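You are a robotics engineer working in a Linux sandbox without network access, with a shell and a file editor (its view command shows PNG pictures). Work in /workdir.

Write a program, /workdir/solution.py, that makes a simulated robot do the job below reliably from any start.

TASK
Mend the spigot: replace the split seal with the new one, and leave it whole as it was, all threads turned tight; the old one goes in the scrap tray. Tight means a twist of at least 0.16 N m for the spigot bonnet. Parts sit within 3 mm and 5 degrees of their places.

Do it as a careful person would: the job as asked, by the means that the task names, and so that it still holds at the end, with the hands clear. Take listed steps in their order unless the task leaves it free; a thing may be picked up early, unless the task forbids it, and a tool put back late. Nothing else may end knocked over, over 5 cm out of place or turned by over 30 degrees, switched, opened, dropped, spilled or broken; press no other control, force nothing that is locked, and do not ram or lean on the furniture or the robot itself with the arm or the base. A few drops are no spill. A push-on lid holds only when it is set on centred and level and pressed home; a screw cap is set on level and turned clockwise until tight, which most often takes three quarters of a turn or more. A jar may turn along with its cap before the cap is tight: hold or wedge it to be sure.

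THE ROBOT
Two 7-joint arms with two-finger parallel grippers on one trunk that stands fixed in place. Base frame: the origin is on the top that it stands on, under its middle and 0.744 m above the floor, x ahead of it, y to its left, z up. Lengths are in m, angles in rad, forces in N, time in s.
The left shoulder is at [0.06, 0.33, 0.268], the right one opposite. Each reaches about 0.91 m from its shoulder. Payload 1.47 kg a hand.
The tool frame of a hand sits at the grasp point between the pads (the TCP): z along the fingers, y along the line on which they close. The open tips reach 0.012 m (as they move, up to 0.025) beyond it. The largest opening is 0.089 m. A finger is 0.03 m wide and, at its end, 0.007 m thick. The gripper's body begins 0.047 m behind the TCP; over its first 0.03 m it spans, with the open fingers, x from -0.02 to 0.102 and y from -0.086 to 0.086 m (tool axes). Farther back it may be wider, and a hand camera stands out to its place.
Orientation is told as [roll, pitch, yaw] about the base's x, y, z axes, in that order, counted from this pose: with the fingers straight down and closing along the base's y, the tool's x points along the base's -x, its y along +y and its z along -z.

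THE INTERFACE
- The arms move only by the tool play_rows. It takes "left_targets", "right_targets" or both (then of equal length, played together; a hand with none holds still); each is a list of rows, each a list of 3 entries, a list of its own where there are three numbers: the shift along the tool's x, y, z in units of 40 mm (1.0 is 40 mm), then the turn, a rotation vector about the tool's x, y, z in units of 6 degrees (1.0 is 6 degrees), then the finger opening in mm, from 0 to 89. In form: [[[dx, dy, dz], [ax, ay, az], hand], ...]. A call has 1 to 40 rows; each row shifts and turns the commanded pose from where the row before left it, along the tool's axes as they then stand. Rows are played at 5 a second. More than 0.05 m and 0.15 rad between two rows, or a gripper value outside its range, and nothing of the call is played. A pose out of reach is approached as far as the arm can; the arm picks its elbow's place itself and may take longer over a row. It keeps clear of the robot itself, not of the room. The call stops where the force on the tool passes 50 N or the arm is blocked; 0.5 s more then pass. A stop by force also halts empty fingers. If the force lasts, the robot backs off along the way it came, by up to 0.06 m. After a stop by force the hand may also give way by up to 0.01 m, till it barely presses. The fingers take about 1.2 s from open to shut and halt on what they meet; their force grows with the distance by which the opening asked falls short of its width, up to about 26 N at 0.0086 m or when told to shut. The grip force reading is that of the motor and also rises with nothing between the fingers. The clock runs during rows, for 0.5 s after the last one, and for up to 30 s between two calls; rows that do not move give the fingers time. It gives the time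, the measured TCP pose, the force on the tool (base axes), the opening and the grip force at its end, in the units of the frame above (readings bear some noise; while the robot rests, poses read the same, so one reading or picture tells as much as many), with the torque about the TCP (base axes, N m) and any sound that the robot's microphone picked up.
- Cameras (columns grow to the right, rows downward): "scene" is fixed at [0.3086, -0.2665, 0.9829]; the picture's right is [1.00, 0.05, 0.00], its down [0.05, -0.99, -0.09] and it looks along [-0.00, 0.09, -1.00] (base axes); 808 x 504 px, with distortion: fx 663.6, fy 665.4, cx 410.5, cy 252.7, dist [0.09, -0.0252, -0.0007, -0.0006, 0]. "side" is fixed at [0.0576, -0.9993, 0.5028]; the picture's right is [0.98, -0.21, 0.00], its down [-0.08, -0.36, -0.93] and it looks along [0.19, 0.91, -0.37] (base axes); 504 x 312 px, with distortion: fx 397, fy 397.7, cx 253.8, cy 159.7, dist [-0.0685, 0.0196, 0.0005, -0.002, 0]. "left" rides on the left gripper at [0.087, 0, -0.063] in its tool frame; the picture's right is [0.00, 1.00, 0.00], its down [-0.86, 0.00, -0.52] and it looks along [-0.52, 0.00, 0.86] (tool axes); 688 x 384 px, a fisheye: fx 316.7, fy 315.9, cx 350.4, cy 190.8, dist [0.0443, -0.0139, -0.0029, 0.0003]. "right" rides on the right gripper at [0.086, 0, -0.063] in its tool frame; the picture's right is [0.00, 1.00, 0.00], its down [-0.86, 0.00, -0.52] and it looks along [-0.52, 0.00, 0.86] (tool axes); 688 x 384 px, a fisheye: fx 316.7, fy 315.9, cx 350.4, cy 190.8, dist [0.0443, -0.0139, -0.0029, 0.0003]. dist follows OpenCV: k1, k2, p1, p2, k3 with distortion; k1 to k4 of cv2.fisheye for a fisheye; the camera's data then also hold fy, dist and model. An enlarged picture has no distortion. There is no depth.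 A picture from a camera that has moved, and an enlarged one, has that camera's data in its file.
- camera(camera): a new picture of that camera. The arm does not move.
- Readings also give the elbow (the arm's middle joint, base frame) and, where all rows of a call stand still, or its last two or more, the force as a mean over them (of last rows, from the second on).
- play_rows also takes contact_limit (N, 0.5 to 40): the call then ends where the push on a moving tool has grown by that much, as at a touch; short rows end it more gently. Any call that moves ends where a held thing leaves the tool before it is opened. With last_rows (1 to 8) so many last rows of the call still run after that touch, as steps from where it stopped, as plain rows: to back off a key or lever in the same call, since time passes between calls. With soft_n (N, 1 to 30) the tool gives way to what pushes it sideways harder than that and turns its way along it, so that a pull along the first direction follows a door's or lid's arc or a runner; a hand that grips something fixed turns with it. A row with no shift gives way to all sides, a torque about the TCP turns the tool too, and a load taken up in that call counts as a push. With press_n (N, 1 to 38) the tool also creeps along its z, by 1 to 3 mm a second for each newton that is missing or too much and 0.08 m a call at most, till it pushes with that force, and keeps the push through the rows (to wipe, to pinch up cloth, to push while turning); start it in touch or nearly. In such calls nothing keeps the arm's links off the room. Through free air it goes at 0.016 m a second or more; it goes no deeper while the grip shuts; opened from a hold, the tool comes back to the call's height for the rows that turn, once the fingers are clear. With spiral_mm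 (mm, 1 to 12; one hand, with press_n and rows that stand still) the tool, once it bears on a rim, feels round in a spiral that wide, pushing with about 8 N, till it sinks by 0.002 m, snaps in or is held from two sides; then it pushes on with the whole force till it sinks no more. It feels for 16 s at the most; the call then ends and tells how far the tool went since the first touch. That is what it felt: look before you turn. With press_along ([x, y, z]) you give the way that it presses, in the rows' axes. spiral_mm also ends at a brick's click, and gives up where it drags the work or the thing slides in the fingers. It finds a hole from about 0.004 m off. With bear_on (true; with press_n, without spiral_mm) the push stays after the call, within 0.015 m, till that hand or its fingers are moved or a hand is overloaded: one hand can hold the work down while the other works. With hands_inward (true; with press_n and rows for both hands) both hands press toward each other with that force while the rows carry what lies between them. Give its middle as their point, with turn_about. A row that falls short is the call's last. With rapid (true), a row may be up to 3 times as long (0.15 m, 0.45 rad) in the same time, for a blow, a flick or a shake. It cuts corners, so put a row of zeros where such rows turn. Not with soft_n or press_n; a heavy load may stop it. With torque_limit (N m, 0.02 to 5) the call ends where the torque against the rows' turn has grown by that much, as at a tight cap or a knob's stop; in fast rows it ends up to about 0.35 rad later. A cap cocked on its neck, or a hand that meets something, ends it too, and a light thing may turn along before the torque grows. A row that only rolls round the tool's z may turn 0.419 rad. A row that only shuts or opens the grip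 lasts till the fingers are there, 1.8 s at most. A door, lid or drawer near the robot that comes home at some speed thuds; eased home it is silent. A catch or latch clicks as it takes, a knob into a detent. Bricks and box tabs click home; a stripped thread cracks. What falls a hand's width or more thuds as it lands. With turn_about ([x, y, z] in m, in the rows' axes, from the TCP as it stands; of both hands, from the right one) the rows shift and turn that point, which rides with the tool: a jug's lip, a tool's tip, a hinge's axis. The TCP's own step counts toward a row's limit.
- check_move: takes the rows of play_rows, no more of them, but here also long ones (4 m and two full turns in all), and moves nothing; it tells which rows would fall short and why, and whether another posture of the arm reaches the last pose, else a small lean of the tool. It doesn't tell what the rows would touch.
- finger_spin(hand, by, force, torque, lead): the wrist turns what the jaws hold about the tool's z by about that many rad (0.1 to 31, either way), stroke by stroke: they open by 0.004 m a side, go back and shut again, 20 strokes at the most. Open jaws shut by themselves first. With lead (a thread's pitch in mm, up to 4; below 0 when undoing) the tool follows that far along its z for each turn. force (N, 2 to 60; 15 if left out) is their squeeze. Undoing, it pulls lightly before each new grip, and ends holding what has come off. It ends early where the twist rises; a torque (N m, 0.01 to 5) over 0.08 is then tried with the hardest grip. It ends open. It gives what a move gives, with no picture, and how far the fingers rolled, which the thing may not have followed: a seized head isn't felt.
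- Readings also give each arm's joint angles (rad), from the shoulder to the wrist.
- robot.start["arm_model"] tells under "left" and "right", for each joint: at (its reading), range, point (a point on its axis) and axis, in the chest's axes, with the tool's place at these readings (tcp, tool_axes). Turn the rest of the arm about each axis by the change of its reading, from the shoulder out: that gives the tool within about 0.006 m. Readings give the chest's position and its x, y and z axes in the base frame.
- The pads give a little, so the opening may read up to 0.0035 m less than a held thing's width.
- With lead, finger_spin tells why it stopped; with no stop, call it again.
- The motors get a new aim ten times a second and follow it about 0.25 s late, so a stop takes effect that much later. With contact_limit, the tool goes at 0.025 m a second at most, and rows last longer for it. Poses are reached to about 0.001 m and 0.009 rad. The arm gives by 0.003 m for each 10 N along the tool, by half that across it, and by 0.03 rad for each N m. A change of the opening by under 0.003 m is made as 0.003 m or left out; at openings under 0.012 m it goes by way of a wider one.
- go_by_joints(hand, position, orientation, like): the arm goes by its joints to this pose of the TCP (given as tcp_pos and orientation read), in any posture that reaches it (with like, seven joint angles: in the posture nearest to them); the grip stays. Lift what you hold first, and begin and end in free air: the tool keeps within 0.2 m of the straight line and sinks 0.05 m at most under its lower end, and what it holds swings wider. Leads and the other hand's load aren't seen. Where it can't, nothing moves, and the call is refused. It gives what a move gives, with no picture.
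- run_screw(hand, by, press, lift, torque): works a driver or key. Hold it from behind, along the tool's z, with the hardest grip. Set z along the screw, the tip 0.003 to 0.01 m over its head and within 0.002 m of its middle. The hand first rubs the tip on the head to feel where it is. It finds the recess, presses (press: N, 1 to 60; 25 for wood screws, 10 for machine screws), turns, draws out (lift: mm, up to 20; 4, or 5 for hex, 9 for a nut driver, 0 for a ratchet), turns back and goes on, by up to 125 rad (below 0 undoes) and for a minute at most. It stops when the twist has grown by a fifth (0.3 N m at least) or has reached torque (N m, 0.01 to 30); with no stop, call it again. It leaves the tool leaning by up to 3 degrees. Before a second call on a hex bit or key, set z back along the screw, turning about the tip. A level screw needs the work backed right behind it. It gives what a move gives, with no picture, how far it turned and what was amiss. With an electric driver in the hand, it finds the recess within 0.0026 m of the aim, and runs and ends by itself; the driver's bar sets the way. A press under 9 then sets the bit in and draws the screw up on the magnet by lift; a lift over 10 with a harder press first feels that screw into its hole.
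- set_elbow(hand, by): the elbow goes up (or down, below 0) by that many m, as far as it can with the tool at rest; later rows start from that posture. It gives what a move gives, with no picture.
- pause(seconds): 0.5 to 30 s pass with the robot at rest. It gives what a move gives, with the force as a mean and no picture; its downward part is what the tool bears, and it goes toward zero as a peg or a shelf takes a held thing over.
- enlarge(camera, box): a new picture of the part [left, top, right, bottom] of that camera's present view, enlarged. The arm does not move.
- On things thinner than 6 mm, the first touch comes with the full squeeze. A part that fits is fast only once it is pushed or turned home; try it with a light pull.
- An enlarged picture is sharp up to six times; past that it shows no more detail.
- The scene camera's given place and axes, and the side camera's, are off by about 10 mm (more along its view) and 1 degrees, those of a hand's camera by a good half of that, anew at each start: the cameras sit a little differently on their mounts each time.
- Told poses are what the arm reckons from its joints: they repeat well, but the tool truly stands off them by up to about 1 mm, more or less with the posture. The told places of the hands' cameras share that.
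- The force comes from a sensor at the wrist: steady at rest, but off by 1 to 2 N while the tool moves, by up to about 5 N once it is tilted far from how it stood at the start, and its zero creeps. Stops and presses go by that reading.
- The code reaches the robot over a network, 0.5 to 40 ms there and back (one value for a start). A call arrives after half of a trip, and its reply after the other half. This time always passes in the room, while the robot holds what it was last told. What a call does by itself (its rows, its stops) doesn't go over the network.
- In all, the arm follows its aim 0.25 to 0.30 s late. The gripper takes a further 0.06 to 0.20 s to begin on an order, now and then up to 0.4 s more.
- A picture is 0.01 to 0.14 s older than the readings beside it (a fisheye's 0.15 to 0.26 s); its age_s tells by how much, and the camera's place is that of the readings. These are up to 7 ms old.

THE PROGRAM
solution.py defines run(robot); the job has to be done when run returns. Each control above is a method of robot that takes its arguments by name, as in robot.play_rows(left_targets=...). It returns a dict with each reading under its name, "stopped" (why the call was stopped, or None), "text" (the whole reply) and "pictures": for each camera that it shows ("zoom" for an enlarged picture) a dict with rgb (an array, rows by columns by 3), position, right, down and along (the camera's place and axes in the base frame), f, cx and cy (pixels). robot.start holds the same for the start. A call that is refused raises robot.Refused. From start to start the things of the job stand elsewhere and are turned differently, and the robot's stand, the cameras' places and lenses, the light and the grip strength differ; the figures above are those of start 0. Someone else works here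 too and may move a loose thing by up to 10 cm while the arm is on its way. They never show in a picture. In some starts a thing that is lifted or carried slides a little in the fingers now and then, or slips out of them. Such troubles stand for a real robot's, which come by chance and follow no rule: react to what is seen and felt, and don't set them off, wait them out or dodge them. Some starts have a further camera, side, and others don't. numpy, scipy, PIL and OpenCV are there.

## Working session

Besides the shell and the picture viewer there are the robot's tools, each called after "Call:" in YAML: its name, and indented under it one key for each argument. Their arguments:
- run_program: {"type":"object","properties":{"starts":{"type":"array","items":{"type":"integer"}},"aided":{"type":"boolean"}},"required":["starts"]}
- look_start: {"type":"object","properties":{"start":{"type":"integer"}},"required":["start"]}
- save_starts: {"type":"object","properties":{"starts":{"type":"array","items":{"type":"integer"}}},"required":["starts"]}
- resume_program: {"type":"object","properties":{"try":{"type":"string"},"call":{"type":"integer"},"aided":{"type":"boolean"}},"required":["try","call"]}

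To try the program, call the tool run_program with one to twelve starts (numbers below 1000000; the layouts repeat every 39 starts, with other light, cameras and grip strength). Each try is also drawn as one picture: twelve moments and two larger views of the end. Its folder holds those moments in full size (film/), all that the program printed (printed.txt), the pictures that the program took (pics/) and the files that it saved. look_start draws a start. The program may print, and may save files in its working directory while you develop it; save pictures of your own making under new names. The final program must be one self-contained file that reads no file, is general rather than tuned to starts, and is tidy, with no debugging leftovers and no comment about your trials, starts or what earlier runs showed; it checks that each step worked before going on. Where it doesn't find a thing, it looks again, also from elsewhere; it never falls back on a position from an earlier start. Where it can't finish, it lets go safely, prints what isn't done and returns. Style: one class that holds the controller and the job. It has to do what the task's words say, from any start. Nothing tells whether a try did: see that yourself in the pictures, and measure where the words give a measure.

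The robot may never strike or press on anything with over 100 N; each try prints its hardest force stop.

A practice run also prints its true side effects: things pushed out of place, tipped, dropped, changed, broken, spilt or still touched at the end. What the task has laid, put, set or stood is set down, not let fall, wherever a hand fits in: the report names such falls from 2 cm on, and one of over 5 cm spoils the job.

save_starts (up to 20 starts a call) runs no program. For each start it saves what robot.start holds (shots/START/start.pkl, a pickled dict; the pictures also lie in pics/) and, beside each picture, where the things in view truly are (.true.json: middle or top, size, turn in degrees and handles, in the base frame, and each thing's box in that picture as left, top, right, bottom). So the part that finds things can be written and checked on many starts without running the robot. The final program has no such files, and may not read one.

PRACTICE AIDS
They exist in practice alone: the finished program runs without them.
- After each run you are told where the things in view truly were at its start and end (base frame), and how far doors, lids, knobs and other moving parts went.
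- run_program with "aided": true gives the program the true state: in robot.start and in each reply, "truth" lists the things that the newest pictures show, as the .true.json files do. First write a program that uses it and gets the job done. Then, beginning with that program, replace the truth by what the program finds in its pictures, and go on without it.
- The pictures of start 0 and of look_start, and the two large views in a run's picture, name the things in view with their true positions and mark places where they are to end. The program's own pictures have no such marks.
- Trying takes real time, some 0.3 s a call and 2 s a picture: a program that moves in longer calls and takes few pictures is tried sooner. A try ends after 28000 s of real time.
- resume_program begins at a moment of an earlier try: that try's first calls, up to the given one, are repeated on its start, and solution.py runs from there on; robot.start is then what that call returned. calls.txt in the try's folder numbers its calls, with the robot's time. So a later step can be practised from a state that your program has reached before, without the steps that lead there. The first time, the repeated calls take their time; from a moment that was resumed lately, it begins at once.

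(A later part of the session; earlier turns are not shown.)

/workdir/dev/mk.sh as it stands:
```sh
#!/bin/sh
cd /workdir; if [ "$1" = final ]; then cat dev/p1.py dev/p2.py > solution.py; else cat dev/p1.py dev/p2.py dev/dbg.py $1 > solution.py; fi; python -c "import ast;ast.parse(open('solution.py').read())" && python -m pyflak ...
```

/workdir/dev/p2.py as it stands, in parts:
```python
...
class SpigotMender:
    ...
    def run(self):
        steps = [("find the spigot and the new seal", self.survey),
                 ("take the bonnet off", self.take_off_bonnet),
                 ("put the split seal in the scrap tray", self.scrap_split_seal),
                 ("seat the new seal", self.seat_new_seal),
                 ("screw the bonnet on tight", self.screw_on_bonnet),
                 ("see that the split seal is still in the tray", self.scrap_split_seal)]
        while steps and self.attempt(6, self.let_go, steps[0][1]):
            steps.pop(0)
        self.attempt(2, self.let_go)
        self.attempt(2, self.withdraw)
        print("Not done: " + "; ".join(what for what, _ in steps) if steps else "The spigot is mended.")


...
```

Call:
run_program:
  starts: [1028,1029,1030,1031,1032,1033,1034,1035,1036,1037,1038,1039]

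```text
start 1028: the program ran to its end; ended at 342 s after 233 calls; force stops 0; side effects: none; picture: runs/051_start1028/film.png
truly, at the start (base frame, m): new seal middle [0.207, -0.233, 0.019], turned -113.0 degrees; spigot bonnet middle [0.257, -0.169, 0.1], turned -83.0 degrees; scrap tray top [0.188, -0.001, 0.001], turned 129.0 degrees; leaflet middle [0.503, -0.098, 0.13], turned -86.0 degrees; portion ring middle [0.388, 0.141, 0.004], turned -83.0 degrees; pump plunger middle [0.446, 0.234, 0.049], turned -83.0 degrees; scrap tray middle [0.188, -0.001, 0.008], turned -51.0 degrees
truly, at the end (base frame, m): new seal middle [0.257, -0.168, 0.077], turned -106.0 degrees; spigot bonnet middle [0.257, -0.169, 0.1], turned -85.0 degrees; split seal middle [0.188, 0.0, 0.023], turned -119.0 degrees; scrap tray top [0.188, -0.001, 0.001], turned 129.0 degrees; scrap tray middle [0.188, -0.001, 0.008], turned -51.0 degrees; pump head middle [0.251, 0.184, 0.012], turned 7.0 degrees; portion ring middle [0.388, 0.141, 0.004], turned -83.0 degrees; leaflet middle [0.503, -0.098, 0.13], turned -86.0 degrees; collar nut middle [0.348, 0.216, 0.009], turned -83.0 degrees; valve ball middle [0.219, 0.311, 0.01], turned -83.0 degrees; pump plunger middle [0.446, 0.234, 0.049], turned -83.0 degrees; ball rest middle [0.217, 0.33, 0.001], turned -83.0 degrees
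The spigot is mended.

start 1029: the program ran to its end; ended at 343 s after 235 calls; force stops 0; side effects: none; picture: runs/051_start1029/film.png
truly, at the start (base frame, m): new seal middle [0.195, -0.352, 0.015], turned -144.0 degrees; spigot bonnet middle [0.18, -0.177, 0.097], turned -93.0 degrees; scrap tray top [0.127, -0.004, -0.002], turned 72.0 degrees; leaflet middle [0.473, -0.154, 0.126], turned -91.0 degrees; portion ring middle [0.363, 0.105, 0.001], turned -93.0 degrees; pump plunger middle [0.436, 0.187, 0.046], turned -93.0 degrees; collar nut middle [0.336, 0.187, 0.005], turned -93.0 degrees; pump head middle [0.235, 0.171, 0.009], turned -3.0 degrees; scrap tray middle [0.127, -0.004, 0.005], turned -108.0 degrees
truly, at the end (base frame, m): new seal middle [0.18, -0.177, 0.073], turned -166.0 degrees; spigot bonnet middle [0.18, -0.177, 0.097], turned -91.0 degrees; split seal middle [0.127, -0.005, 0.019], turned -89.0 degrees; scrap tray top [0.127, -0.004, -0.002], turned 72.0 degrees; scrap tray middle [0.127, -0.004, 0.005], turned -108.0 degrees; pump head middle [0.235, 0.171, 0.009], turned -3.0 degrees; portion ring middle [0.363, 0.105, 0.001], turned -93.0 degrees; collar nut middle [0.336, 0.187, 0.005], turned -93.0 degrees; leaflet middle [0.473, -0.154, 0.126], turned -91.0 degrees; pump plunger middle [0.436, 0.187, 0.046], turned -93.0 degrees
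The spigot is mended.

start 1030: the program ran to its end; ended at 557 s after 337 calls; force stops 0; side effects: none; picture: runs/051_start1030/film.png
truly, at the start (base frame, m): new seal middle [0.098, -0.217, 0.019], turned -151.0 degrees; spigot bonnet middle [0.169, -0.242, 0.101], turned -102.0 degrees; scrap tray top [0.243, -0.088, 0.002], turned 76.0 degrees; pump plunger middle [0.48, 0.077, 0.05], turned -102.0 degrees; portion ring middle [0.394, 0.008, 0.005], turned -102.0 degrees; collar nut middle [0.381, 0.092, 0.009], turned -102.0 degrees; leaflet middle [0.401, -0.258, 0.13], turned -100.0 degrees; syrup server middle [0.417, 0.218, 0.048], turned -102.0 degrees; leaflet middle [0.699, 0.159, 0.13], turned -102.0 degrees; pump head middle [0.279, 0.093, 0.013], turned -12.0 degrees; scrap tray middle [0.243, -0.088, 0.009], turned -104.0 degrees; valve ball middle [0.29, 0.223, 0.011], turned -102.0 degrees
truly, at the end (base frame, m): new seal middle [0.169, -0.242, 0.077], turned -128.0 degrees; spigot bonnet middle [0.169, -0.242, 0.101], turned -98.0 degrees; split seal middle [0.241, -0.089, 0.023], turned -96.0 degrees; scrap tray top [0.243, -0.088, 0.002], turned 76.0 degrees; scrap tray middle [0.243, -0.088, 0.009], turned -104.0 degrees; leaflet middle [0.401, -0.258, 0.13], turned -100.0 degrees; portion ring middle [0.394, 0.008, 0.005], turned -102.0 degrees; pump head middle [0.279, 0.093, 0.013], turned -12.0 degrees; collar nut middle [0.381, 0.092, 0.009], turned -102.0 degrees; valve ball middle [0.29, 0.223, 0.011], turned -102.0 degrees; syrup server middle [0.417, 0.218, 0.048], turned -102.0 degrees; ball rest middle [0.294, 0.243, 0.002], turned -102.0 degrees
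The spigot is mended.

start 1031: the program ran to its end; ended at 345 s after 242 calls; force stops 0; side effects: none; picture: runs/051_start1031/film.png
truly, at the start (base frame, m): new seal middle [0.216, -0.101, 0.013], turned -8.0 degrees; spigot bonnet middle [0.249, -0.205, 0.095], turned -79.0 degrees; scrap tray top [0.197, -0.348, -0.004], turned 87.0 degrees; leaflet middle [0.527, -0.122, 0.125], turned -78.0 degrees; scrap tray middle [0.197, -0.348, 0.003], turned -93.0 degrees; portion ring middle [0.36, 0.113, -0.001], turned -79.0 degrees; pump plunger middle [0.412, 0.21, 0.044], turned -79.0 degrees; collar nut middle [0.315, 0.186, 0.003], turned -79.0 degrees
truly, at the end (base frame, m): new seal middle [0.25, -0.205, 0.071], turned -7.0 degrees; spigot bonnet middle [0.249, -0.205, 0.095], turned -79.0 degrees; split seal middle [0.198, -0.351, 0.017], turned -89.0 degrees; scrap tray top [0.198, -0.348, -0.004], turned 87.0 degrees; scrap tray middle [0.198, -0.348, 0.003], turned -93.0 degrees; leaflet middle [0.527, -0.122, 0.125], turned -78.0 degrees
The spigot is mended.

start 1032: the program ran to its end; ended at 351 s after 233 calls; force stops 0; side effects: none; picture: runs/051_start1032/film.png
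truly, at the start (base frame, m): new seal middle [0.171, -0.269, 0.021], turned 108.0 degrees; spigot bonnet middle [0.191, -0.166, 0.103], turned -95.0 degrees; scrap tray top [0.23, 0.019, 0.003], turned 102.0 degrees; leaflet middle [0.449, -0.161, 0.132], turned -96.0 degrees; pump plunger middle [0.46, 0.189, 0.051], turned -95.0 degrees; portion ring middle [0.383, 0.11, 0.006], turned -95.0 degrees; collar nut middle [0.36, 0.192, 0.011], turned -95.0 degrees; scrap tray middle [0.23, 0.019, 0.01], turned -78.0 degrees; pump head middle [0.259, 0.18, 0.014], turned -5.0 degrees; leaflet middle [0.668, 0.298, 0.132], turned -95.0 degrees
truly, at the end (base frame, m): new seal middle [0.191, -0.165, 0.079], turned 100.0 degrees; spigot bonnet middle [0.191, -0.166, 0.103], turned -93.0 degrees; split seal middle [0.231, 0.019, 0.025], turned -71.0 degrees; scrap tray top [0.23, 0.019, 0.003], turned 102.0 degrees; scrap tray middle [0.23, 0.019, 0.01], turned -78.0 degrees; pump head middle [0.259, 0.18, 0.014], turned -5.0 degrees; portion ring middle [0.383, 0.11, 0.006], turned -95.0 degrees; leaflet middle [0.449, -0.161, 0.132], turned -96.0 degrees; collar nut middle [0.36, 0.192, 0.011], turned -95.0 degrees; pump plunger middle [0.46, 0.189, 0.051], turned -95.0 degrees; valve ball middle [0.254, 0.311, 0.012], turned -95.0 degrees; syrup server middle [0.38, 0.321, 0.049], turned -95.0 degrees; ball rest middle [0.256, 0.331, 0.003], turned -95.0 degrees; valve ball middle [0.257, 0.351, 0.012], turned -95.0 degrees
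The spigot is mended.

start 1033: the program ran to its end; ended at 355 s after 245 calls; force stops 0; side effects: none; picture: runs/051_start1033/film.png
truly, at the start (base frame, m): new seal middle [0.335, -0.231, 0.016], turned 8.0 degrees; spigot bonnet middle [0.228, -0.18, 0.098], turned -93.0 degrees; scrap tray top [0.305, -0.003, -0.001], turned 86.0 degrees; leaflet middle [0.552, -0.168, 0.127], turned -73.0 degrees; scrap tray middle [0.305, -0.003, 0.006], turned -94.0 degrees; portion ring middle [0.412, 0.101, 0.002], turned -93.0 degrees; pump plunger middle [0.486, 0.182, 0.047], turned -93.0 degrees; collar nut middle [0.386, 0.182, 0.006], turned -93.0 degrees; pump head middle [0.285, 0.167, 0.01], turned -3.0 degrees
truly, at the end (base frame, m): new seal middle [0.228, -0.18, 0.074], turned 1.0 degrees; spigot bonnet middle [0.228, -0.18, 0.098], turned -93.0 degrees; split seal middle [0.306, -0.003, 0.02], turned -84.0 degrees; scrap tray top [0.305, -0.003, -0.001], turned 86.0 degrees; scrap tray middle [0.305, -0.003, 0.006], turned -94.0 degrees; portion ring middle [0.412, 0.101, 0.002], turned -93.0 degrees; pump head middle [0.285, 0.167, 0.01], turned -3.0 degrees; collar nut middle [0.386, 0.182, 0.006], turned -93.0 degrees; leaflet middle [0.552, -0.168, 0.127], turned -73.0 degrees; pump plunger middle [0.486, 0.182, 0.047], turned -93.0 degrees; valve ball middle [0.277, 0.298, 0.008], turned -93.0 degrees; syrup server middle [0.403, 0.311, 0.045], turned -93.0 degrees; ball rest middle [0.278, 0.318, -0.001], turned -93.0 degrees; valve ball middle [0.279, 0.338, 0.008], turned -93.0 degrees
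Trouble: the bonnet is no longer where it was
The spigot is mended.

start 1034: the program ran to its end; ended at 344 s after 234 calls; force stops 0; side effects: none; picture: runs/051_start1034/film.png
truly, at the start (base frame, m): new seal middle [0.234, -0.289, 0.021], turned 48.0 degrees; spigot bonnet middle [0.246, -0.185, 0.102], turned -88.0 degrees; scrap tray top [0.21, -0.01, 0.003], turned 73.0 degrees; portion ring middle [0.406, 0.111, 0.006], turned -88.0 degrees; leaflet middle [0.61, -0.174, 0.132], turned -88.0 degrees; pump plunger middle [0.474, 0.198, 0.051], turned -88.0 degrees; collar nut middle [0.374, 0.19, 0.011], turned -88.0 degrees; scrap tray middle [0.21, -0.01, 0.01], turned -107.0 degrees; pump head middle [0.275, 0.167, 0.014], turned 2.0 degrees
truly, at the end (base frame, m): new seal middle [0.246, -0.184, 0.079], turned 54.0 degrees; spigot bonnet middle [0.246, -0.185, 0.102], turned -87.0 degrees; split seal middle [0.211, -0.011, 0.025], turned -76.0 degrees; scrap tray top [0.21, -0.01, 0.003], turned 73.0 degrees; scrap tray middle [0.21, -0.01, 0.01], turned -107.0 degrees; pump head middle [0.275, 0.167, 0.014], turned 2.0 degrees; portion ring middle [0.406, 0.111, 0.006], turned -88.0 degrees; collar nut middle [0.374, 0.19, 0.011], turned -88.0 degrees; valve ball middle [0.255, 0.296, 0.012], turned -88.0 degrees; pump plunger middle [0.474, 0.198, 0.051], turned -88.0 degrees; ball rest middle [0.255, 0.316, 0.003], turned -88.0 degrees
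The spigot is mended.

start 1035: the program ran to its end; ended at 504 s after 356 calls; force stops 0; side effects: none; picture: runs/051_start1035/film.png
truly, at the start (base frame, m): new seal middle [0.089, -0.121, 0.017], turned 76.0 degrees; spigot bonnet middle [0.18, -0.14, 0.099], turned -84.0 degrees; scrap tray top [0.214, 0.03, 0.0], turned 116.0 degrees; leaflet middle [0.431, -0.085, 0.128], turned -89.0 degrees; scrap tray middle [0.214, 0.03, 0.007], turned -64.0 degrees; portion ring middle [0.319, 0.166, 0.003], turned -84.0 degrees; pump plunger middle [0.38, 0.258, 0.048], turned -84.0 degrees; collar nut middle [0.281, 0.243, 0.007], turned -84.0 degrees
truly, at the end (base frame, m): new seal middle [0.179, -0.14, 0.076], turned 169.0 degrees; spigot bonnet middle [0.18, -0.14, 0.099], turned -85.0 degrees; split seal middle [0.216, 0.03, 0.021], turned -72.0 degrees; scrap tray top [0.214, 0.03, 0.0], turned 116.0 degrees; scrap tray middle [0.214, 0.03, 0.007], turned -64.0 degrees; leaflet middle [0.431, -0.085, 0.128], turned -89.0 degrees; portion ring middle [0.319, 0.166, 0.003], turned -84.0 degrees; pump head middle [0.184, 0.213, 0.011], turned 6.0 degrees; collar nut middle [0.281, 0.243, 0.007], turned -84.0 degrees; pump plunger middle [0.38, 0.258, 0.048], turned -84.0 degrees; valve ball middle [0.156, 0.34, 0.009], turned -84.0 degrees; syrup server middle [0.278, 0.373, 0.046], turned -84.0 degrees; ball rest middle [0.154, 0.36, 0.0], turned -84.0 degrees
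Trouble: the new seal is no longer where it was
Trouble: the new seal slipped out of the fingers
Trouble: the bonnet does not pass the spigot's rim
The spigot is mended.

start 1036: the program ran to its end; ended at 367 s after 256 calls; force stops 0; side effects: none; picture: runs/051_start1036/film.png
truly, at the start (base frame, m): new seal middle [0.203, -0.098, 0.021], turned 17.0 degrees; spigot bonnet middle [0.26, -0.17, 0.102], turned -86.0 degrees; scrap tray top [0.177, -0.01, 0.003], turned 83.0 degrees; leaflet middle [0.555, -0.125, 0.132], turned -85.0 degrees; portion ring middle [0.41, 0.131, 0.006], turned -86.0 degrees; scrap tray middle [0.177, -0.01, 0.01], turned -97.0 degrees; pump plunger middle [0.474, 0.221, 0.051], turned -86.0 degrees; collar nut middle [0.374, 0.209, 0.011], turned -86.0 degrees; pump head middle [0.276, 0.182, 0.014], turned 4.0 degrees
truly, at the end (base frame, m): new seal middle [0.26, -0.17, 0.079], turned -29.0 degrees; spigot bonnet middle [0.26, -0.17, 0.102], turned -85.0 degrees; split seal middle [0.177, -0.011, 0.025], turned -121.0 degrees; scrap tray top [0.177, -0.011, 0.003], turned 83.0 degrees; scrap tray middle [0.177, -0.011, 0.01], turned -97.0 degrees; pump head middle [0.276, 0.182, 0.014], turned 4.0 degrees; portion ring middle [0.41, 0.131, 0.006], turned -86.0 degrees; collar nut middle [0.374, 0.209, 0.011], turned -86.0 degrees; valve ball middle [0.252, 0.31, 0.012], turned -86.0 degrees; leaflet middle [0.555, -0.125, 0.132], turned -85.0 degrees
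Trouble: the new seal slipped out of the fingers
Trouble: the bonnet is no longer where it was
The spigot is mended.

start 1037: the program ran to its end; ended at 355 s after 241 calls; force stops 0; side effects: none; picture: runs/051_start1037/film.png
truly, at the start (base frame, m): new seal middle [0.22, -0.273, 0.016], turned -19.0 degrees; spigot bonnet middle [0.212, -0.157, 0.098], turned -84.0 degrees; scrap tray top [0.272, -0.024, -0.001], turned 67.0 degrees; leaflet middle [0.544, -0.098, 0.127], turned -97.0 degrees; scrap tray middle [0.272, -0.024, 0.006], turned -113.0 degrees
truly, at the end (base frame, m): new seal middle [0.212, -0.157, 0.074], turned -20.0 degrees; spigot bonnet middle [0.212, -0.157, 0.098], turned -84.0 degrees; split seal middle [0.273, -0.024, 0.02], turned -69.0 degrees; scrap tray top [0.272, -0.024, -0.001], turned 67.0 degrees; scrap tray middle [0.272, -0.024, 0.006], turned -113.0 degrees; portion ring middle [0.351, 0.149, 0.002], turned -84.0 degrees; leaflet middle [0.544, -0.098, 0.127], turned -97.0 degrees; pump head middle [0.216, 0.196, 0.01], turned 6.0 degrees; collar nut middle [0.313, 0.226, 0.006], turned -84.0 degrees; pump plunger middle [0.412, 0.241, 0.047], turned -84.0 degrees
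Trouble: the bonnet is no longer where it was
The spigot is mended.

start 1038: the program ran to its end; ended at 361 s after 245 calls; force stops 0; side effects: none; picture: runs/051_start1038/film.png
truly, at the start (base frame, m): new seal middle [0.261, -0.307, 0.021], turned 156.0 degrees; spigot bonnet middle [0.243, -0.145, 0.103], turned -82.0 degrees; scrap tray top [0.149, -0.202, 0.004], turned 16.0 degrees; leaflet middle [0.47, -0.108, 0.132], turned -83.0 degrees; portion ring middle [0.369, 0.167, 0.007], turned -82.0 degrees; pump plunger middle [0.425, 0.261, 0.052], turned -82.0 degrees
truly, at the end (base frame, m): new seal middle [0.243, -0.145, 0.079], turned -173.0 degrees; spigot bonnet middle [0.243, -0.145, 0.103], turned -80.0 degrees; split seal middle [0.148, -0.201, 0.025], turned -51.0 degrees; scrap tray top [0.149, -0.202, 0.004], turned 16.0 degrees; scrap tray middle [0.149, -0.202, 0.011], turned -164.0 degrees; leaflet middle [0.47, -0.108, 0.132], turned -83.0 degrees
Trouble: the new seal is no longer where it was
The spigot is mended.

start 1039: the program ran to its end; ended at 613 s after 396 calls; force stops 0; side effects: none; picture: runs/051_start1039/film.png
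truly, at the start (base frame, m): new seal middle [0.173, -0.278, 0.012], turned -54.0 degrees; spigot bonnet middle [0.208, -0.178, 0.094], turned -92.0 degrees; scrap tray top [0.133, -0.052, -0.005], turned 72.0 degrees; leaflet middle [0.445, -0.181, 0.123], turned -93.0 degrees; portion ring middle [0.388, 0.105, -0.002], turned -92.0 degrees; scrap tray middle [0.133, -0.052, 0.002], turned -108.0 degrees
truly, at the end (base frame, m): new seal middle [0.208, -0.178, 0.07], turned -162.0 degrees; spigot bonnet middle [0.208, -0.178, 0.094], turned -91.0 degrees; split seal middle [0.133, -0.053, 0.016], turned -89.0 degrees; scrap tray top [0.133, -0.052, -0.005], turned 72.0 degrees; scrap tray middle [0.133, -0.052, 0.002], turned -108.0 degrees; pump head middle [0.261, 0.17, 0.006], turned -2.0 degrees; leaflet middle [0.45, -0.183, 0.123], turned -93.0 degrees; portion ring middle [0.388, 0.105, -0.002], turned -92.0 degrees; collar nut middle [0.361, 0.187, 0.002], turned -92.0 degrees
Trouble: the new seal is no longer where it was
Trouble: the bonnet slipped out of the fingers
Trouble: the bonnet slipped out of the fingers
Trouble: the fingers did not close on the bonnet
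Trouble: the hand touched something on its way down
The spigot is mended.
```

View /workdir/runs/051_start1039/film.png

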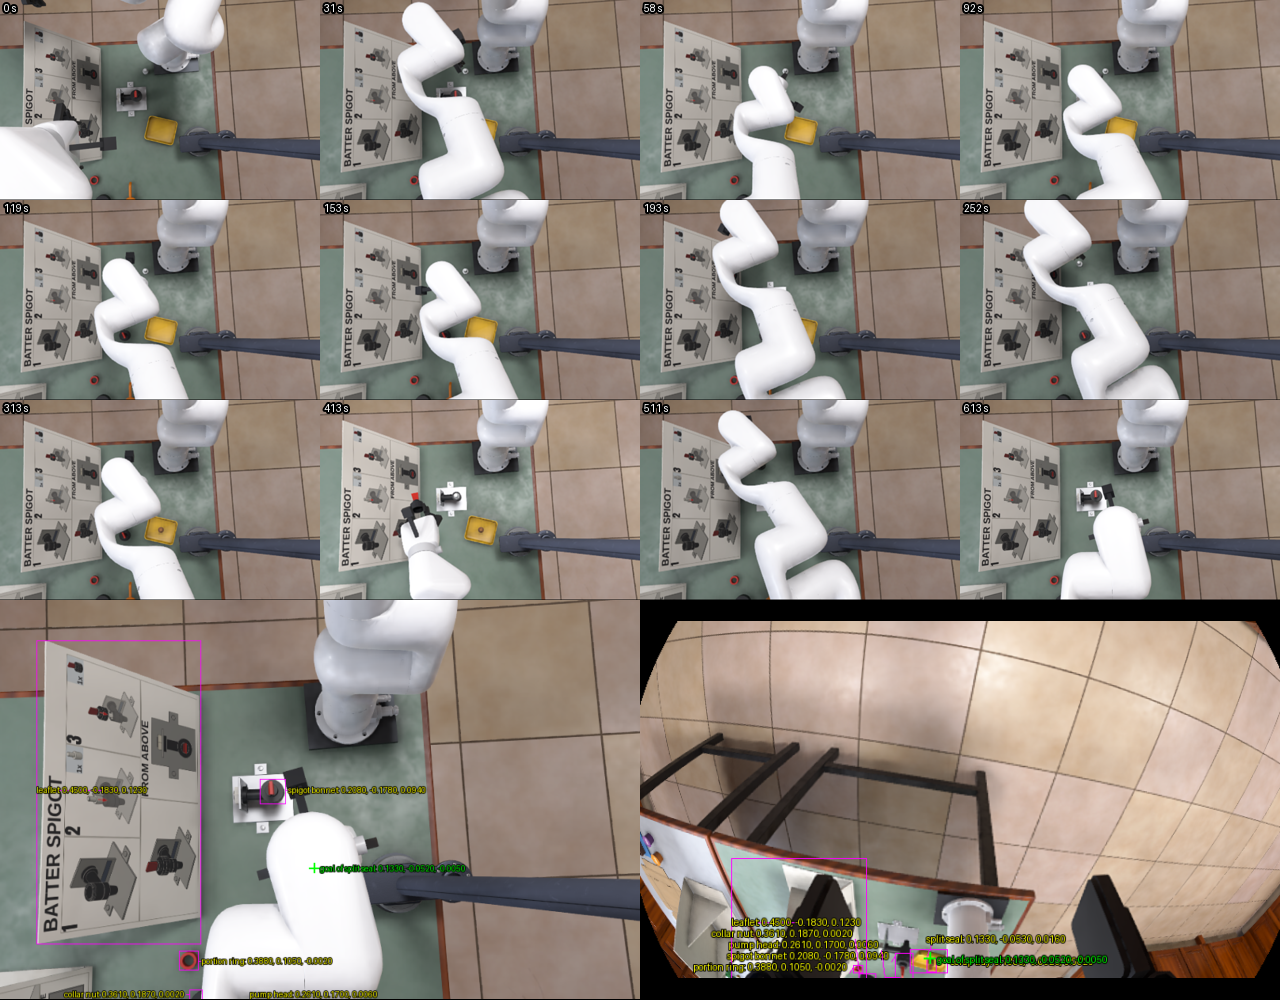

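View /workdir/runs/051_start1030/film.png

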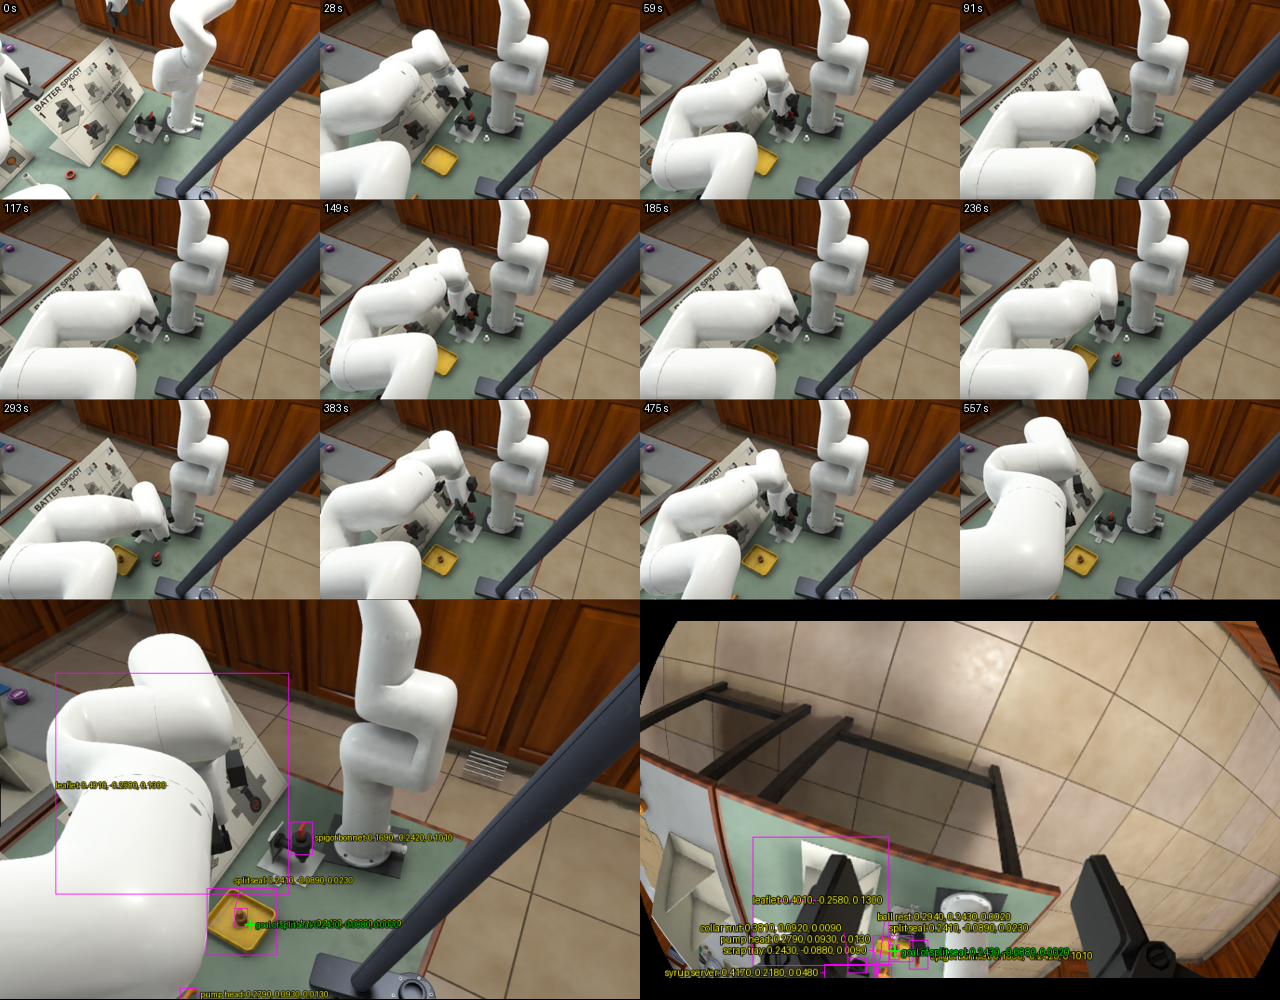

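View /workdir/runs/051_start1035/film.png

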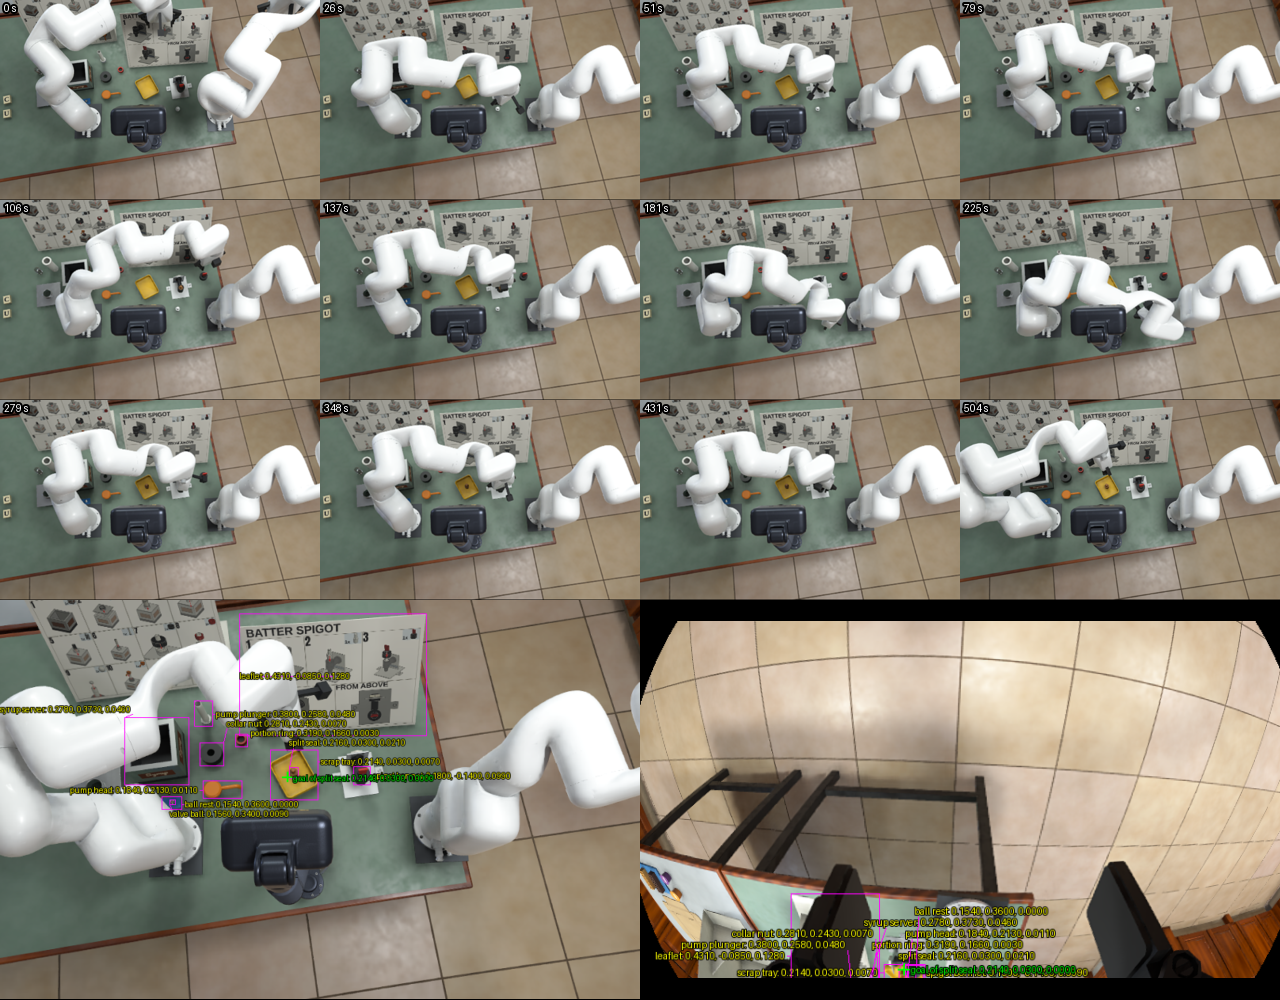

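```bash
cd /workdir && ls runs/051_start1030 && tail -32 runs/051_start1030/calls.txt | cut -c1-220
```

```text
calls.txt
film
film.png
pics
printed.txt
solution.py
306 507.4 s play_rows
307 510.6 s play_rows
308 511.8 s play_rows
309 514.0 s play_rows
310 517.1 s play_rows
311 519.5 s play_rows
312 522.7 s play_rows
313 523.9 s play_rows
314 525.7 s play_rows
315 527.8 s play_rows
316 531.2 s play_rows
317 532.8 s play_rows
318 535.9 s play_rows
319 537.1 s play_rows
320 538.9 s play_rows
321 541.8 s play_rows
322 543.0 s play_rows
323 544.2 s play_rows
324 545.3 s play_rows
325 546.5 s play_rows
326 548.1 s play_rows
327 549.4 s play_rows
328 549.5 s check_move
329 551.8 s play_rows
330 551.8 s enlarge
331 552.2 s check_move
332 554.2 s play_rows
333 554.2 s camera
334 554.4 s enlarge
335 554.5 s camera
336 554.6 s check_move
337 556.9 s play_rows
```

```bash
cd /workdir && awk '/^screw_on_bonnet/{f=1} f' runs/050_start1019/log.txt | awk '/^enter/{exit} {print}' | cut -c1-190 | sed -e 's/ t=[0-9.]*//' -e 's/  */ /g' | head -150
```

```text
screw_on_bonnet
locate bonnet
 #222 n=9 xy=[ 179.1 -125.9] h=200.2 sw=-1.05 ln=0.00 F=[-0.1, -0.2, -0.4] Tz=-0.01 gap=16.0 gf=0.1 
 #223 sight bonnet r=0.3 [0.99] [ 178.9 -125.9 -7.8] tilt 0 0.0s
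 #224 sight bonnet r=0.038 [0.96] [ 179.4 -125.7 -7.8] tilt 0 0.0s
choose_arm bonnet spigot spigot
 -> choose_arm 0.0
pick_up bonnet
 #225 n=3 xy=[ 179.1 -126. ] h=200.1 sw=-1.05 ln=0.01 F=[0.0, 0.0, -0.2] Tz=0.0 gap=60.4 gf=0.0 
 #227 n=6 xy=[ 179.8 -125.6] h=110.7 sw=-1.44 ln=0.00 F=[0.0, -0.5, -0.4] Tz=0.0 gap=60.4 gf=0.1 
 #228 sight bonnet r=0.038 [0.9] [ 179.3 -125.5 -7.8] tilt 0 0.0s
 #229 n=19 {'contact_limit': 6} xy=[ 179.6 -125.4] h=27.6 sw=-1.43 ln=0.00 F=[-0.3, 0.1, -0.2] Tz=0.0 gap=60.4 gf=0.0 
 #230 n=3 xy=[ 179.7 -125.4] h=27.6 sw=-1.43 ln=0.00 F=[-0.1, 0.2, 0.2] Tz=0.0 gap=38.4 gf=28.3 
 #232 n=12 xy=[ 179.9 -125.7] h=153.4 sw=-1.43 ln=0.00 F=[-0.2, -0.2, -0.4] Tz=-0.01 gap=0.0 gf=10.8 stopped in row 9 (right hand): the held thing left the tool; the commanded pos
!! pick_up the bonnet slipped out of the fingers
!! screw_on_bonnet the bonnet slipped out of the fingers
 #233 n=3 xy=[ 179.9 -125.7] h=153.4 sw=-1.43 ln=0.00 F=[-0.4, -0.1, -0.5] Tz=-0.01 gap=16.0 gf=0.0 
 #235 n=4 xy=[ 179.5 -125.9] h=175.2 sw=-1.43 ln=0.00 F=[-0.4, 0.1, -0.5] Tz=0.0 gap=16.0 gf=0.0 
screw_on_bonnet
locate bonnet
 #237 n=3 xy=[ 180. -125.4] h=200.2 sw=-1.40 ln=0.00 F=[-0.2, 0.0, -0.5] Tz=0.01 gap=16.0 gf=0.0 
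 #238 sight bonnet r=0.3 [0.77, 0.76, 0.63, 0.54] [101.3 -62.4 -7.9] tilt 0 2.5s
 #239 sight bonnet r=0.038 [0.93] [101.5 -62.2 -7.9] tilt 0 0.0s
choose_arm bonnet spigot spigot
 -> choose_arm 0.0
pick_up bonnet
 #240 n=3 xy=[ 180.1 -125.5] h=200.1 sw=-1.40 ln=0.00 F=[-0.1, 0.0, -0.4] Tz=0.01 gap=59.6 gf=0.1 
 #241 check right hand would fall short: row 18.. (row 18: joint 1 at its end (1 is at the shoulder); short by 0.003 m and 0.052 rad; another posture of the arm reaches the last pose
 #242 check right hand would fall short: row 9.. (row 9: joint 1 at its end (1 is at the shoulder); short by 0.015 m and 0.087 rad; another posture of the arm reaches the last pose)
 #243 check right hand would fall short: row 20 (row 20: joint 1 at its end (1 is at the shoulder); short by 0.041 m and 0.0 rad; another posture of the arm reaches the last pose)
 #245 n=29 xy=[110.2 -70.3] h=114.8 sw=1.05 ln=0.52 F=[-0.1, 0.2, 0.0] Tz=0.0 gap=59.6 gf=0.0 
 #246 n=0 {'by': 0.2} xy=[110.9 -70.2] h=115.8 sw=1.06 ln=0.52 F=[-0.3, 0.0, -0.6] Tz=-0.02 gap=59.6 gf=0.0 
 #247 sight bonnet r=0.038 [0.89] [100.7 -62.3 -7.9] tilt 0 0.0s
 #248 n=19 {'contact_limit': 6} xy=[109.9 -69.2] h=31.4 sw=1.05 ln=0.53 F=[-0.4, -0.1, -0.6] Tz=-0.03 gap=59.6 gf=0.1 
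 #249 n=3 xy=[110. -69.3] h=31.4 sw=1.05 ln=0.53 F=[-0.3, -0.1, -0.3] Tz=-0.04 gap=38.4 gf=27.2 
 #251 n=12 xy=[110. -70.1] h=114.3 sw=1.05 ln=0.52 F=[-0.3, 0.2, -0.5] Tz=-0.01 gap=21.2 gf=1.2 stopped in row 6 (right hand): the held thing left the tool; the commanded pose is
!! pick_up the bonnet slipped out of the fingers
!! screw_on_bonnet the bonnet slipped out of the fingers
 #252 n=3 xy=[109.9 -70. ] h=114.2 sw=1.05 ln=0.52 F=[-0.3, 0.2, -0.4] Tz=-0.01 gap=37.2 gf=0.0 
 #254 n=7 xy=[110.2 -70.4] h=174.9 sw=1.05 ln=0.52 F=[-0.5, 0.0, -0.3] Tz=-0.03 gap=37.2 gf=0.1 
screw_on_bonnet
locate bonnet
 #256 n=7 xy=[109.9 -69.8] h=200.3 sw=1.05 ln=0.00 F=[-0.5, 0.2, -0.3] Tz=-0.01 gap=37.2 gf=0.1 
 #257 sight bonnet r=0.3 [0.39, 0.37, 0.36, 0.35] [-32.2 -20.3 16.1] tilt 105 3.1s
 #258 sight bonnet r=0.038 [0.41, 0.31, 0.27, 0.26] [-41.7 -30.6 16.1] tilt 101 1.8s
 #259 sight bonnet r=0.038 [0.4, 0.3, 0.26, 0.25] [-41.7 -30.6 16.1] tilt 101 3.7s
 #261 n=19 xy=[110.2 -70. ] h=300.1 sw=-1.05 ln=0.00 F=[-0.2, -0.2, -0.2] Tz=-0.01 gap=37.2 gf=0.1 
 #262 sight bonnet r=0.3 [0.93, 0.83, 0.77, 0.71] [ 161.9 -218.5 19.8] tilt 117 3.0s
 #263 sight bonnet r=0.038 [0.92] [ 162.3 -217.7 20. ] tilt 117 0.0s
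choose_arm bonnet spigot spigot
 -> choose_arm 0.0
pick_up bonnet
 #264 n=3 xy=[110.2 -70.1] h=300.0 sw=-1.05 ln=0.00 F=[-0.2, -0.2, 0.0] Tz=-0.01 gap=60.4 gf=0.0 
 #265 n=3 xy=[110.1 -70.1] h=299.9 sw=-1.05 ln=0.00 F=[-0.2, -0.2, 0.0] Tz=-0.01 gap=82.4 gf=0.1 
 #267 n=17 xy=[ 188.3 -210.5] h=111.1 sw=-2.04 ln=0.00 F=[-0.1, 0.4, 0.0] Tz=0.0 gap=82.4 gf=0.0 
 #268 sight bonnet r=0.038 [0.76, 0.75, 0.64, 0.64] [ 162.2 -218.4 19.8] tilt 116 1.3s
 #269 n=19 {'contact_limit': 6} xy=[ 188.5 -209.8] h=28.1 sw=-2.04 ln=0.00 F=[-0.1, 0.1, 0.3] Tz=0.0 gap=82.4 gf=0.1 
 #270 n=3 xy=[ 188.2 -210.3] h=28.2 sw=-2.04 ln=0.00 F=[-0.1, 0.1, 0.4] Tz=0.0 gap=66.0 gf=27.5 
!! pick_up the fingers did not close on the bonnet
!! screw_on_bonnet the fingers did not close on the bonnet
 #271 n=3 xy=[ 188.2 -210.3] h=28.2 sw=-2.04 ln=0.00 F=[0.1, 0.0, 0.1] Tz=0.0 gap=81.2 gf=0.1 
 #273 n=12 xy=[ 189.2 -210.4] h=175.9 sw=-2.03 ln=0.00 F=[-0.2, 0.2, -0.3] Tz=0.0 gap=81.6 gf=0.0 
screw_on_bonnet
locate bonnet
 #275 n=16 xy=[ 185.6 -195. ] h=198.0 sw=-1.04 ln=0.17 F=[-0.5, 0.1, 0.1] Tz=0.01 gap=81.6 gf=0.0 
 #276 sight bonnet r=0.3 [0.9] [ 162.6 -211.6 19.5] tilt 112 0.0s
 #277 sight bonnet r=0.038 [0.97] [ 163.6 -211.1 18.7] tilt 113 0.0s
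choose_arm bonnet spigot spigot
 -> choose_arm 0.0
pick_up bonnet
 #278 n=3 xy=[ 185.6 -195. ] h=198.0 sw=-1.04 ln=0.17 F=[-0.4, 0.1, 0.1] Tz=0.01 gap=60.4 gf=0.1 
 #280 n=8 xy=[ 173.7 -209.9] h=113.2 sw=-0.68 ln=0.18 F=[-0.1, 0.3, 0.0] Tz=-0.01 gap=60.4 gf=0.1 
 #281 sight bonnet r=0.038 [0.9] [ 163.4 -211.1 18.8] tilt 113 0.0s
 #282 n=19 {'contact_limit': 6} xy=[ 173. -210.] h=28.9 sw=-0.68 ln=0.17 F=[-0.2, 0.1, -0.1] Tz=-0.01 gap=60.4 gf=0.1 
 #283 n=3 xy=[ 172.9 -209.9] h=28.9 sw=-0.69 ln=0.17 F=[0.0, -0.1, 0.4] Tz=-0.01 gap=38.4 gf=27.5 
 #285 n=12 xy=[ 173. -210.] h=174.7 sw=-0.68 ln=0.17 F=[-0.3, 0.1, -0.5] Tz=-0.01 gap=38.4 gf=27.7 
put_on_table
 #287 n=6 xy=[ 129.1 -142.2] h=117.9 sw=-1.35 ln=0.17 F=[0.0, 0.3, -0.4] Tz=-0.01 gap=38.4 gf=27.6 
set_down
 #289 n=17 {'contact_limit': 6} xy=[ 129.2 -141.8] h=47.3 sw=-1.35 ln=0.17 F=[-0.1, 0.2, -0.3] Tz=-0.01 gap=38.4 gf=27.6 
 #290 n=21 {'contact_limit': 3} xy=[ 128.3 -142.1] h=29.0 sw=-1.35 ln=0.17 F=[0.0, 0.4, 0.1] Tz=-0.01 gap=38.4 gf=28.0 STOP14 
 #291 n=3 xy=[ 128.3 -142. ] h=29.0 sw=-1.35 ln=0.17 F=[0.0, 0.3, -0.2] Tz=-0.01 gap=53.6 gf=0.1 
 #293 n=12 xy=[ 127.9 -140.6] h=175.3 sw=-1.36 ln=0.17 F=[-0.2, 0.2, -0.2] Tz=0.0 gap=53.6 gf=0.0 
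locate bonnet
 #295 n=4 xy=[ 118.5 -140.5] h=200.1 sw=-1.41 ln=0.01 F=[-0.1, 0.1, -0.2] Tz=-0.01 gap=53.6 gf=0.0 
 #296 sight bonnet r=0.3 [0.95] [ 118.5 -141.1 18.9] tilt 113 0.0s
 #297 sight bonnet r=0.038 [0.99] [ 119.2 -140.7 18.9] tilt 113 0.0s
choose_arm bonnet spigot spigot
 -> choose_arm 0.0
pick_up bonnet
 #298 n=3 xy=[ 118.5 -140.6] h=200.0 sw=-1.41 ln=0.01 F=[-0.2, 0.1, -0.2] Tz=-0.01 gap=59.6 gf=0.2 
 #300 n=11 xy=[ 153.5 -145.6] h=112.1 sw=-1.24 ln=1.04 F=[0.0, 0.4, -0.4] Tz=0.06 gap=59.6 gf=0.1 
 #301 n=0 {'by': 0.2} xy=[ 153.3 -145.2] h=112.4 sw=-1.24 ln=1.04 F=[-0.1, 0.1, 0.0] Tz=0.02 gap=59.6 gf=0.0 right hand out of reach, approached as far as the arm can: row 1
 #302 sight bonnet r=0.038 [0.93] [ 118.4 -140.5 18.9] tilt 113 0.0s
 #303 n=19 {'contact_limit': 6} xy=[ 153.9 -145.4] h=27.3 sw=-1.23 ln=1.04 F=[-0.2, 0.5, 0.1] Tz=0.08 gap=59.6 gf=0.1 
 #304 n=3 xy=[ 153.9 -145.4] h=27.2 sw=-1.23 ln=1.04 F=[0.0, 0.6, 0.3] Tz=0.09 gap=38.8 gf=27.2 
 #306 n=12 xy=[ 153.4 -145.3] h=174.2 sw=-1.23 ln=1.04 F=[0.0, 0.6, -0.6] Tz=0.07 gap=38.8 gf=27.4 
put_on_table
 #308 n=28 xy=[ 169.1 -129.4] h=130.4 sw=1.41 ln=0.66 F=[-0.2, 0.0, -0.6] Tz=-0.02 gap=38.8 gf=27.3 
 #309 n=0 {'by': 0.2} xy=[ 169.2 -129.3] h=130.5 sw=1.42 ln=0.66 F=[0.0, -0.1, -0.6] Tz=-0.01 gap=38.8 gf=27.3 
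set_down
 #311 n=17 {'contact_limit': 6} xy=[ 168.8 -129.1] h=58.2 sw=1.41 ln=0.67 F=[-0.1, 0.3, -0.5] Tz=0.0 gap=38.8 gf=26.9 
 #312 n=21 {'contact_limit': 3} xy=[ 169. -128.8] h=40.1 sw=1.41 ln=0.67 F=[0.4, 0.4, 0.4] Tz=0.05 gap=38.8 gf=27.7 STOP14 
 #313 n=3 xy=[ 169. -128.8] h=40.1 sw=1.41 ln=0.67 F=[0.3, 0.6, -0.2] Tz=0.06 gap=55.2 gf=0.1 
 #315 n=12 xy=[ 169.1 -128.5] h=175.1 sw=1.41 ln=0.67 F=[0.2, 0.1, -0.5] Tz=0.0 gap=55.2 gf=0.0 
locate bonnet
 #317 n=8 xy=[ 164.5 -124.8] h=200.6 sw=1.40 ln=0.00 F=[0.2, -0.2, -0.5] Tz=-0.01 gap=55.2 gf=0.0 
 #318 sight bonnet r=0.3 [0.93, 0.93, 0.67, 0.66] [ 165.3 -125.1 -7.9] tilt 0 0.4s
 #319 sight bonnet r=0.038 [0.96] [ 164.6 -125.2 -7.9] tilt 0 0.0s
choose_arm bonnet spigot spigot
 -> choose_arm 0.0
pick_up bonnet
 #320 n=3 xy=[ 164.5 -124.9] h=200.5 sw=1.40 ln=0.00 F=[0.1, -0.3, -0.5] Tz=-0.01 gap=60.0 gf=0.1 
 #322 n=7 xy=[ 164.6 -124.5] h=110.4 sw=0.87 ln=0.00 F=[0.0, 0.5, -0.5] Tz=-0.01 gap=60.0 gf=0.0 
 #323 sight bonnet r=0.038 [0.87] [ 164.8 -125. -7.9] tilt 0 0.0s
 #324 n=19 {'contact_limit': 6} xy=[ 164.4 -125. ] h=27.1 sw=0.87 ln=0.00 F=[0.1, 0.3, -0.4] Tz=-0.01 gap=60.0 gf=0.1 
 #325 n=3 xy=[ 164.4 -125. ] h=27.1 sw=0.87 ln=0.00 F=[0.2, 0.2, -0.2] Tz=-0.01 gap=38.8 gf=28.3 
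 #327 n=12 xy=[ 164.6 -124.6] h=175.8 sw=0.87 ln=0.00 F=[0.0, 0.4, -0.6] Tz=0.0 gap=38.8 gf=28.3 
 #329 n=25 xy=[ 205.9 -263.4] h=155.8 sw=-0.83 ln=0.01 F=[-0.2, 0.4, -0.9] Tz=-0.01 gap=38.4 gf=27.4 
```

```bash
cd /workdir && grep -n enlarge runs/051_start1030/calls.txt | tail -5; cp solution.py tmp/solution_051.py; sed -i 's/while steps and self.attempt(6, /while steps and self.attempt(8, /' dev/p2.py && dev/mk.sh
```

```text
222:222 347.7 s enlarge
226:226 351.5 s enlarge
233:233 362.5 s enlarge
330:330 551.8 s enlarge
334:334 554.4 s enlarge
1556 solution.py
```

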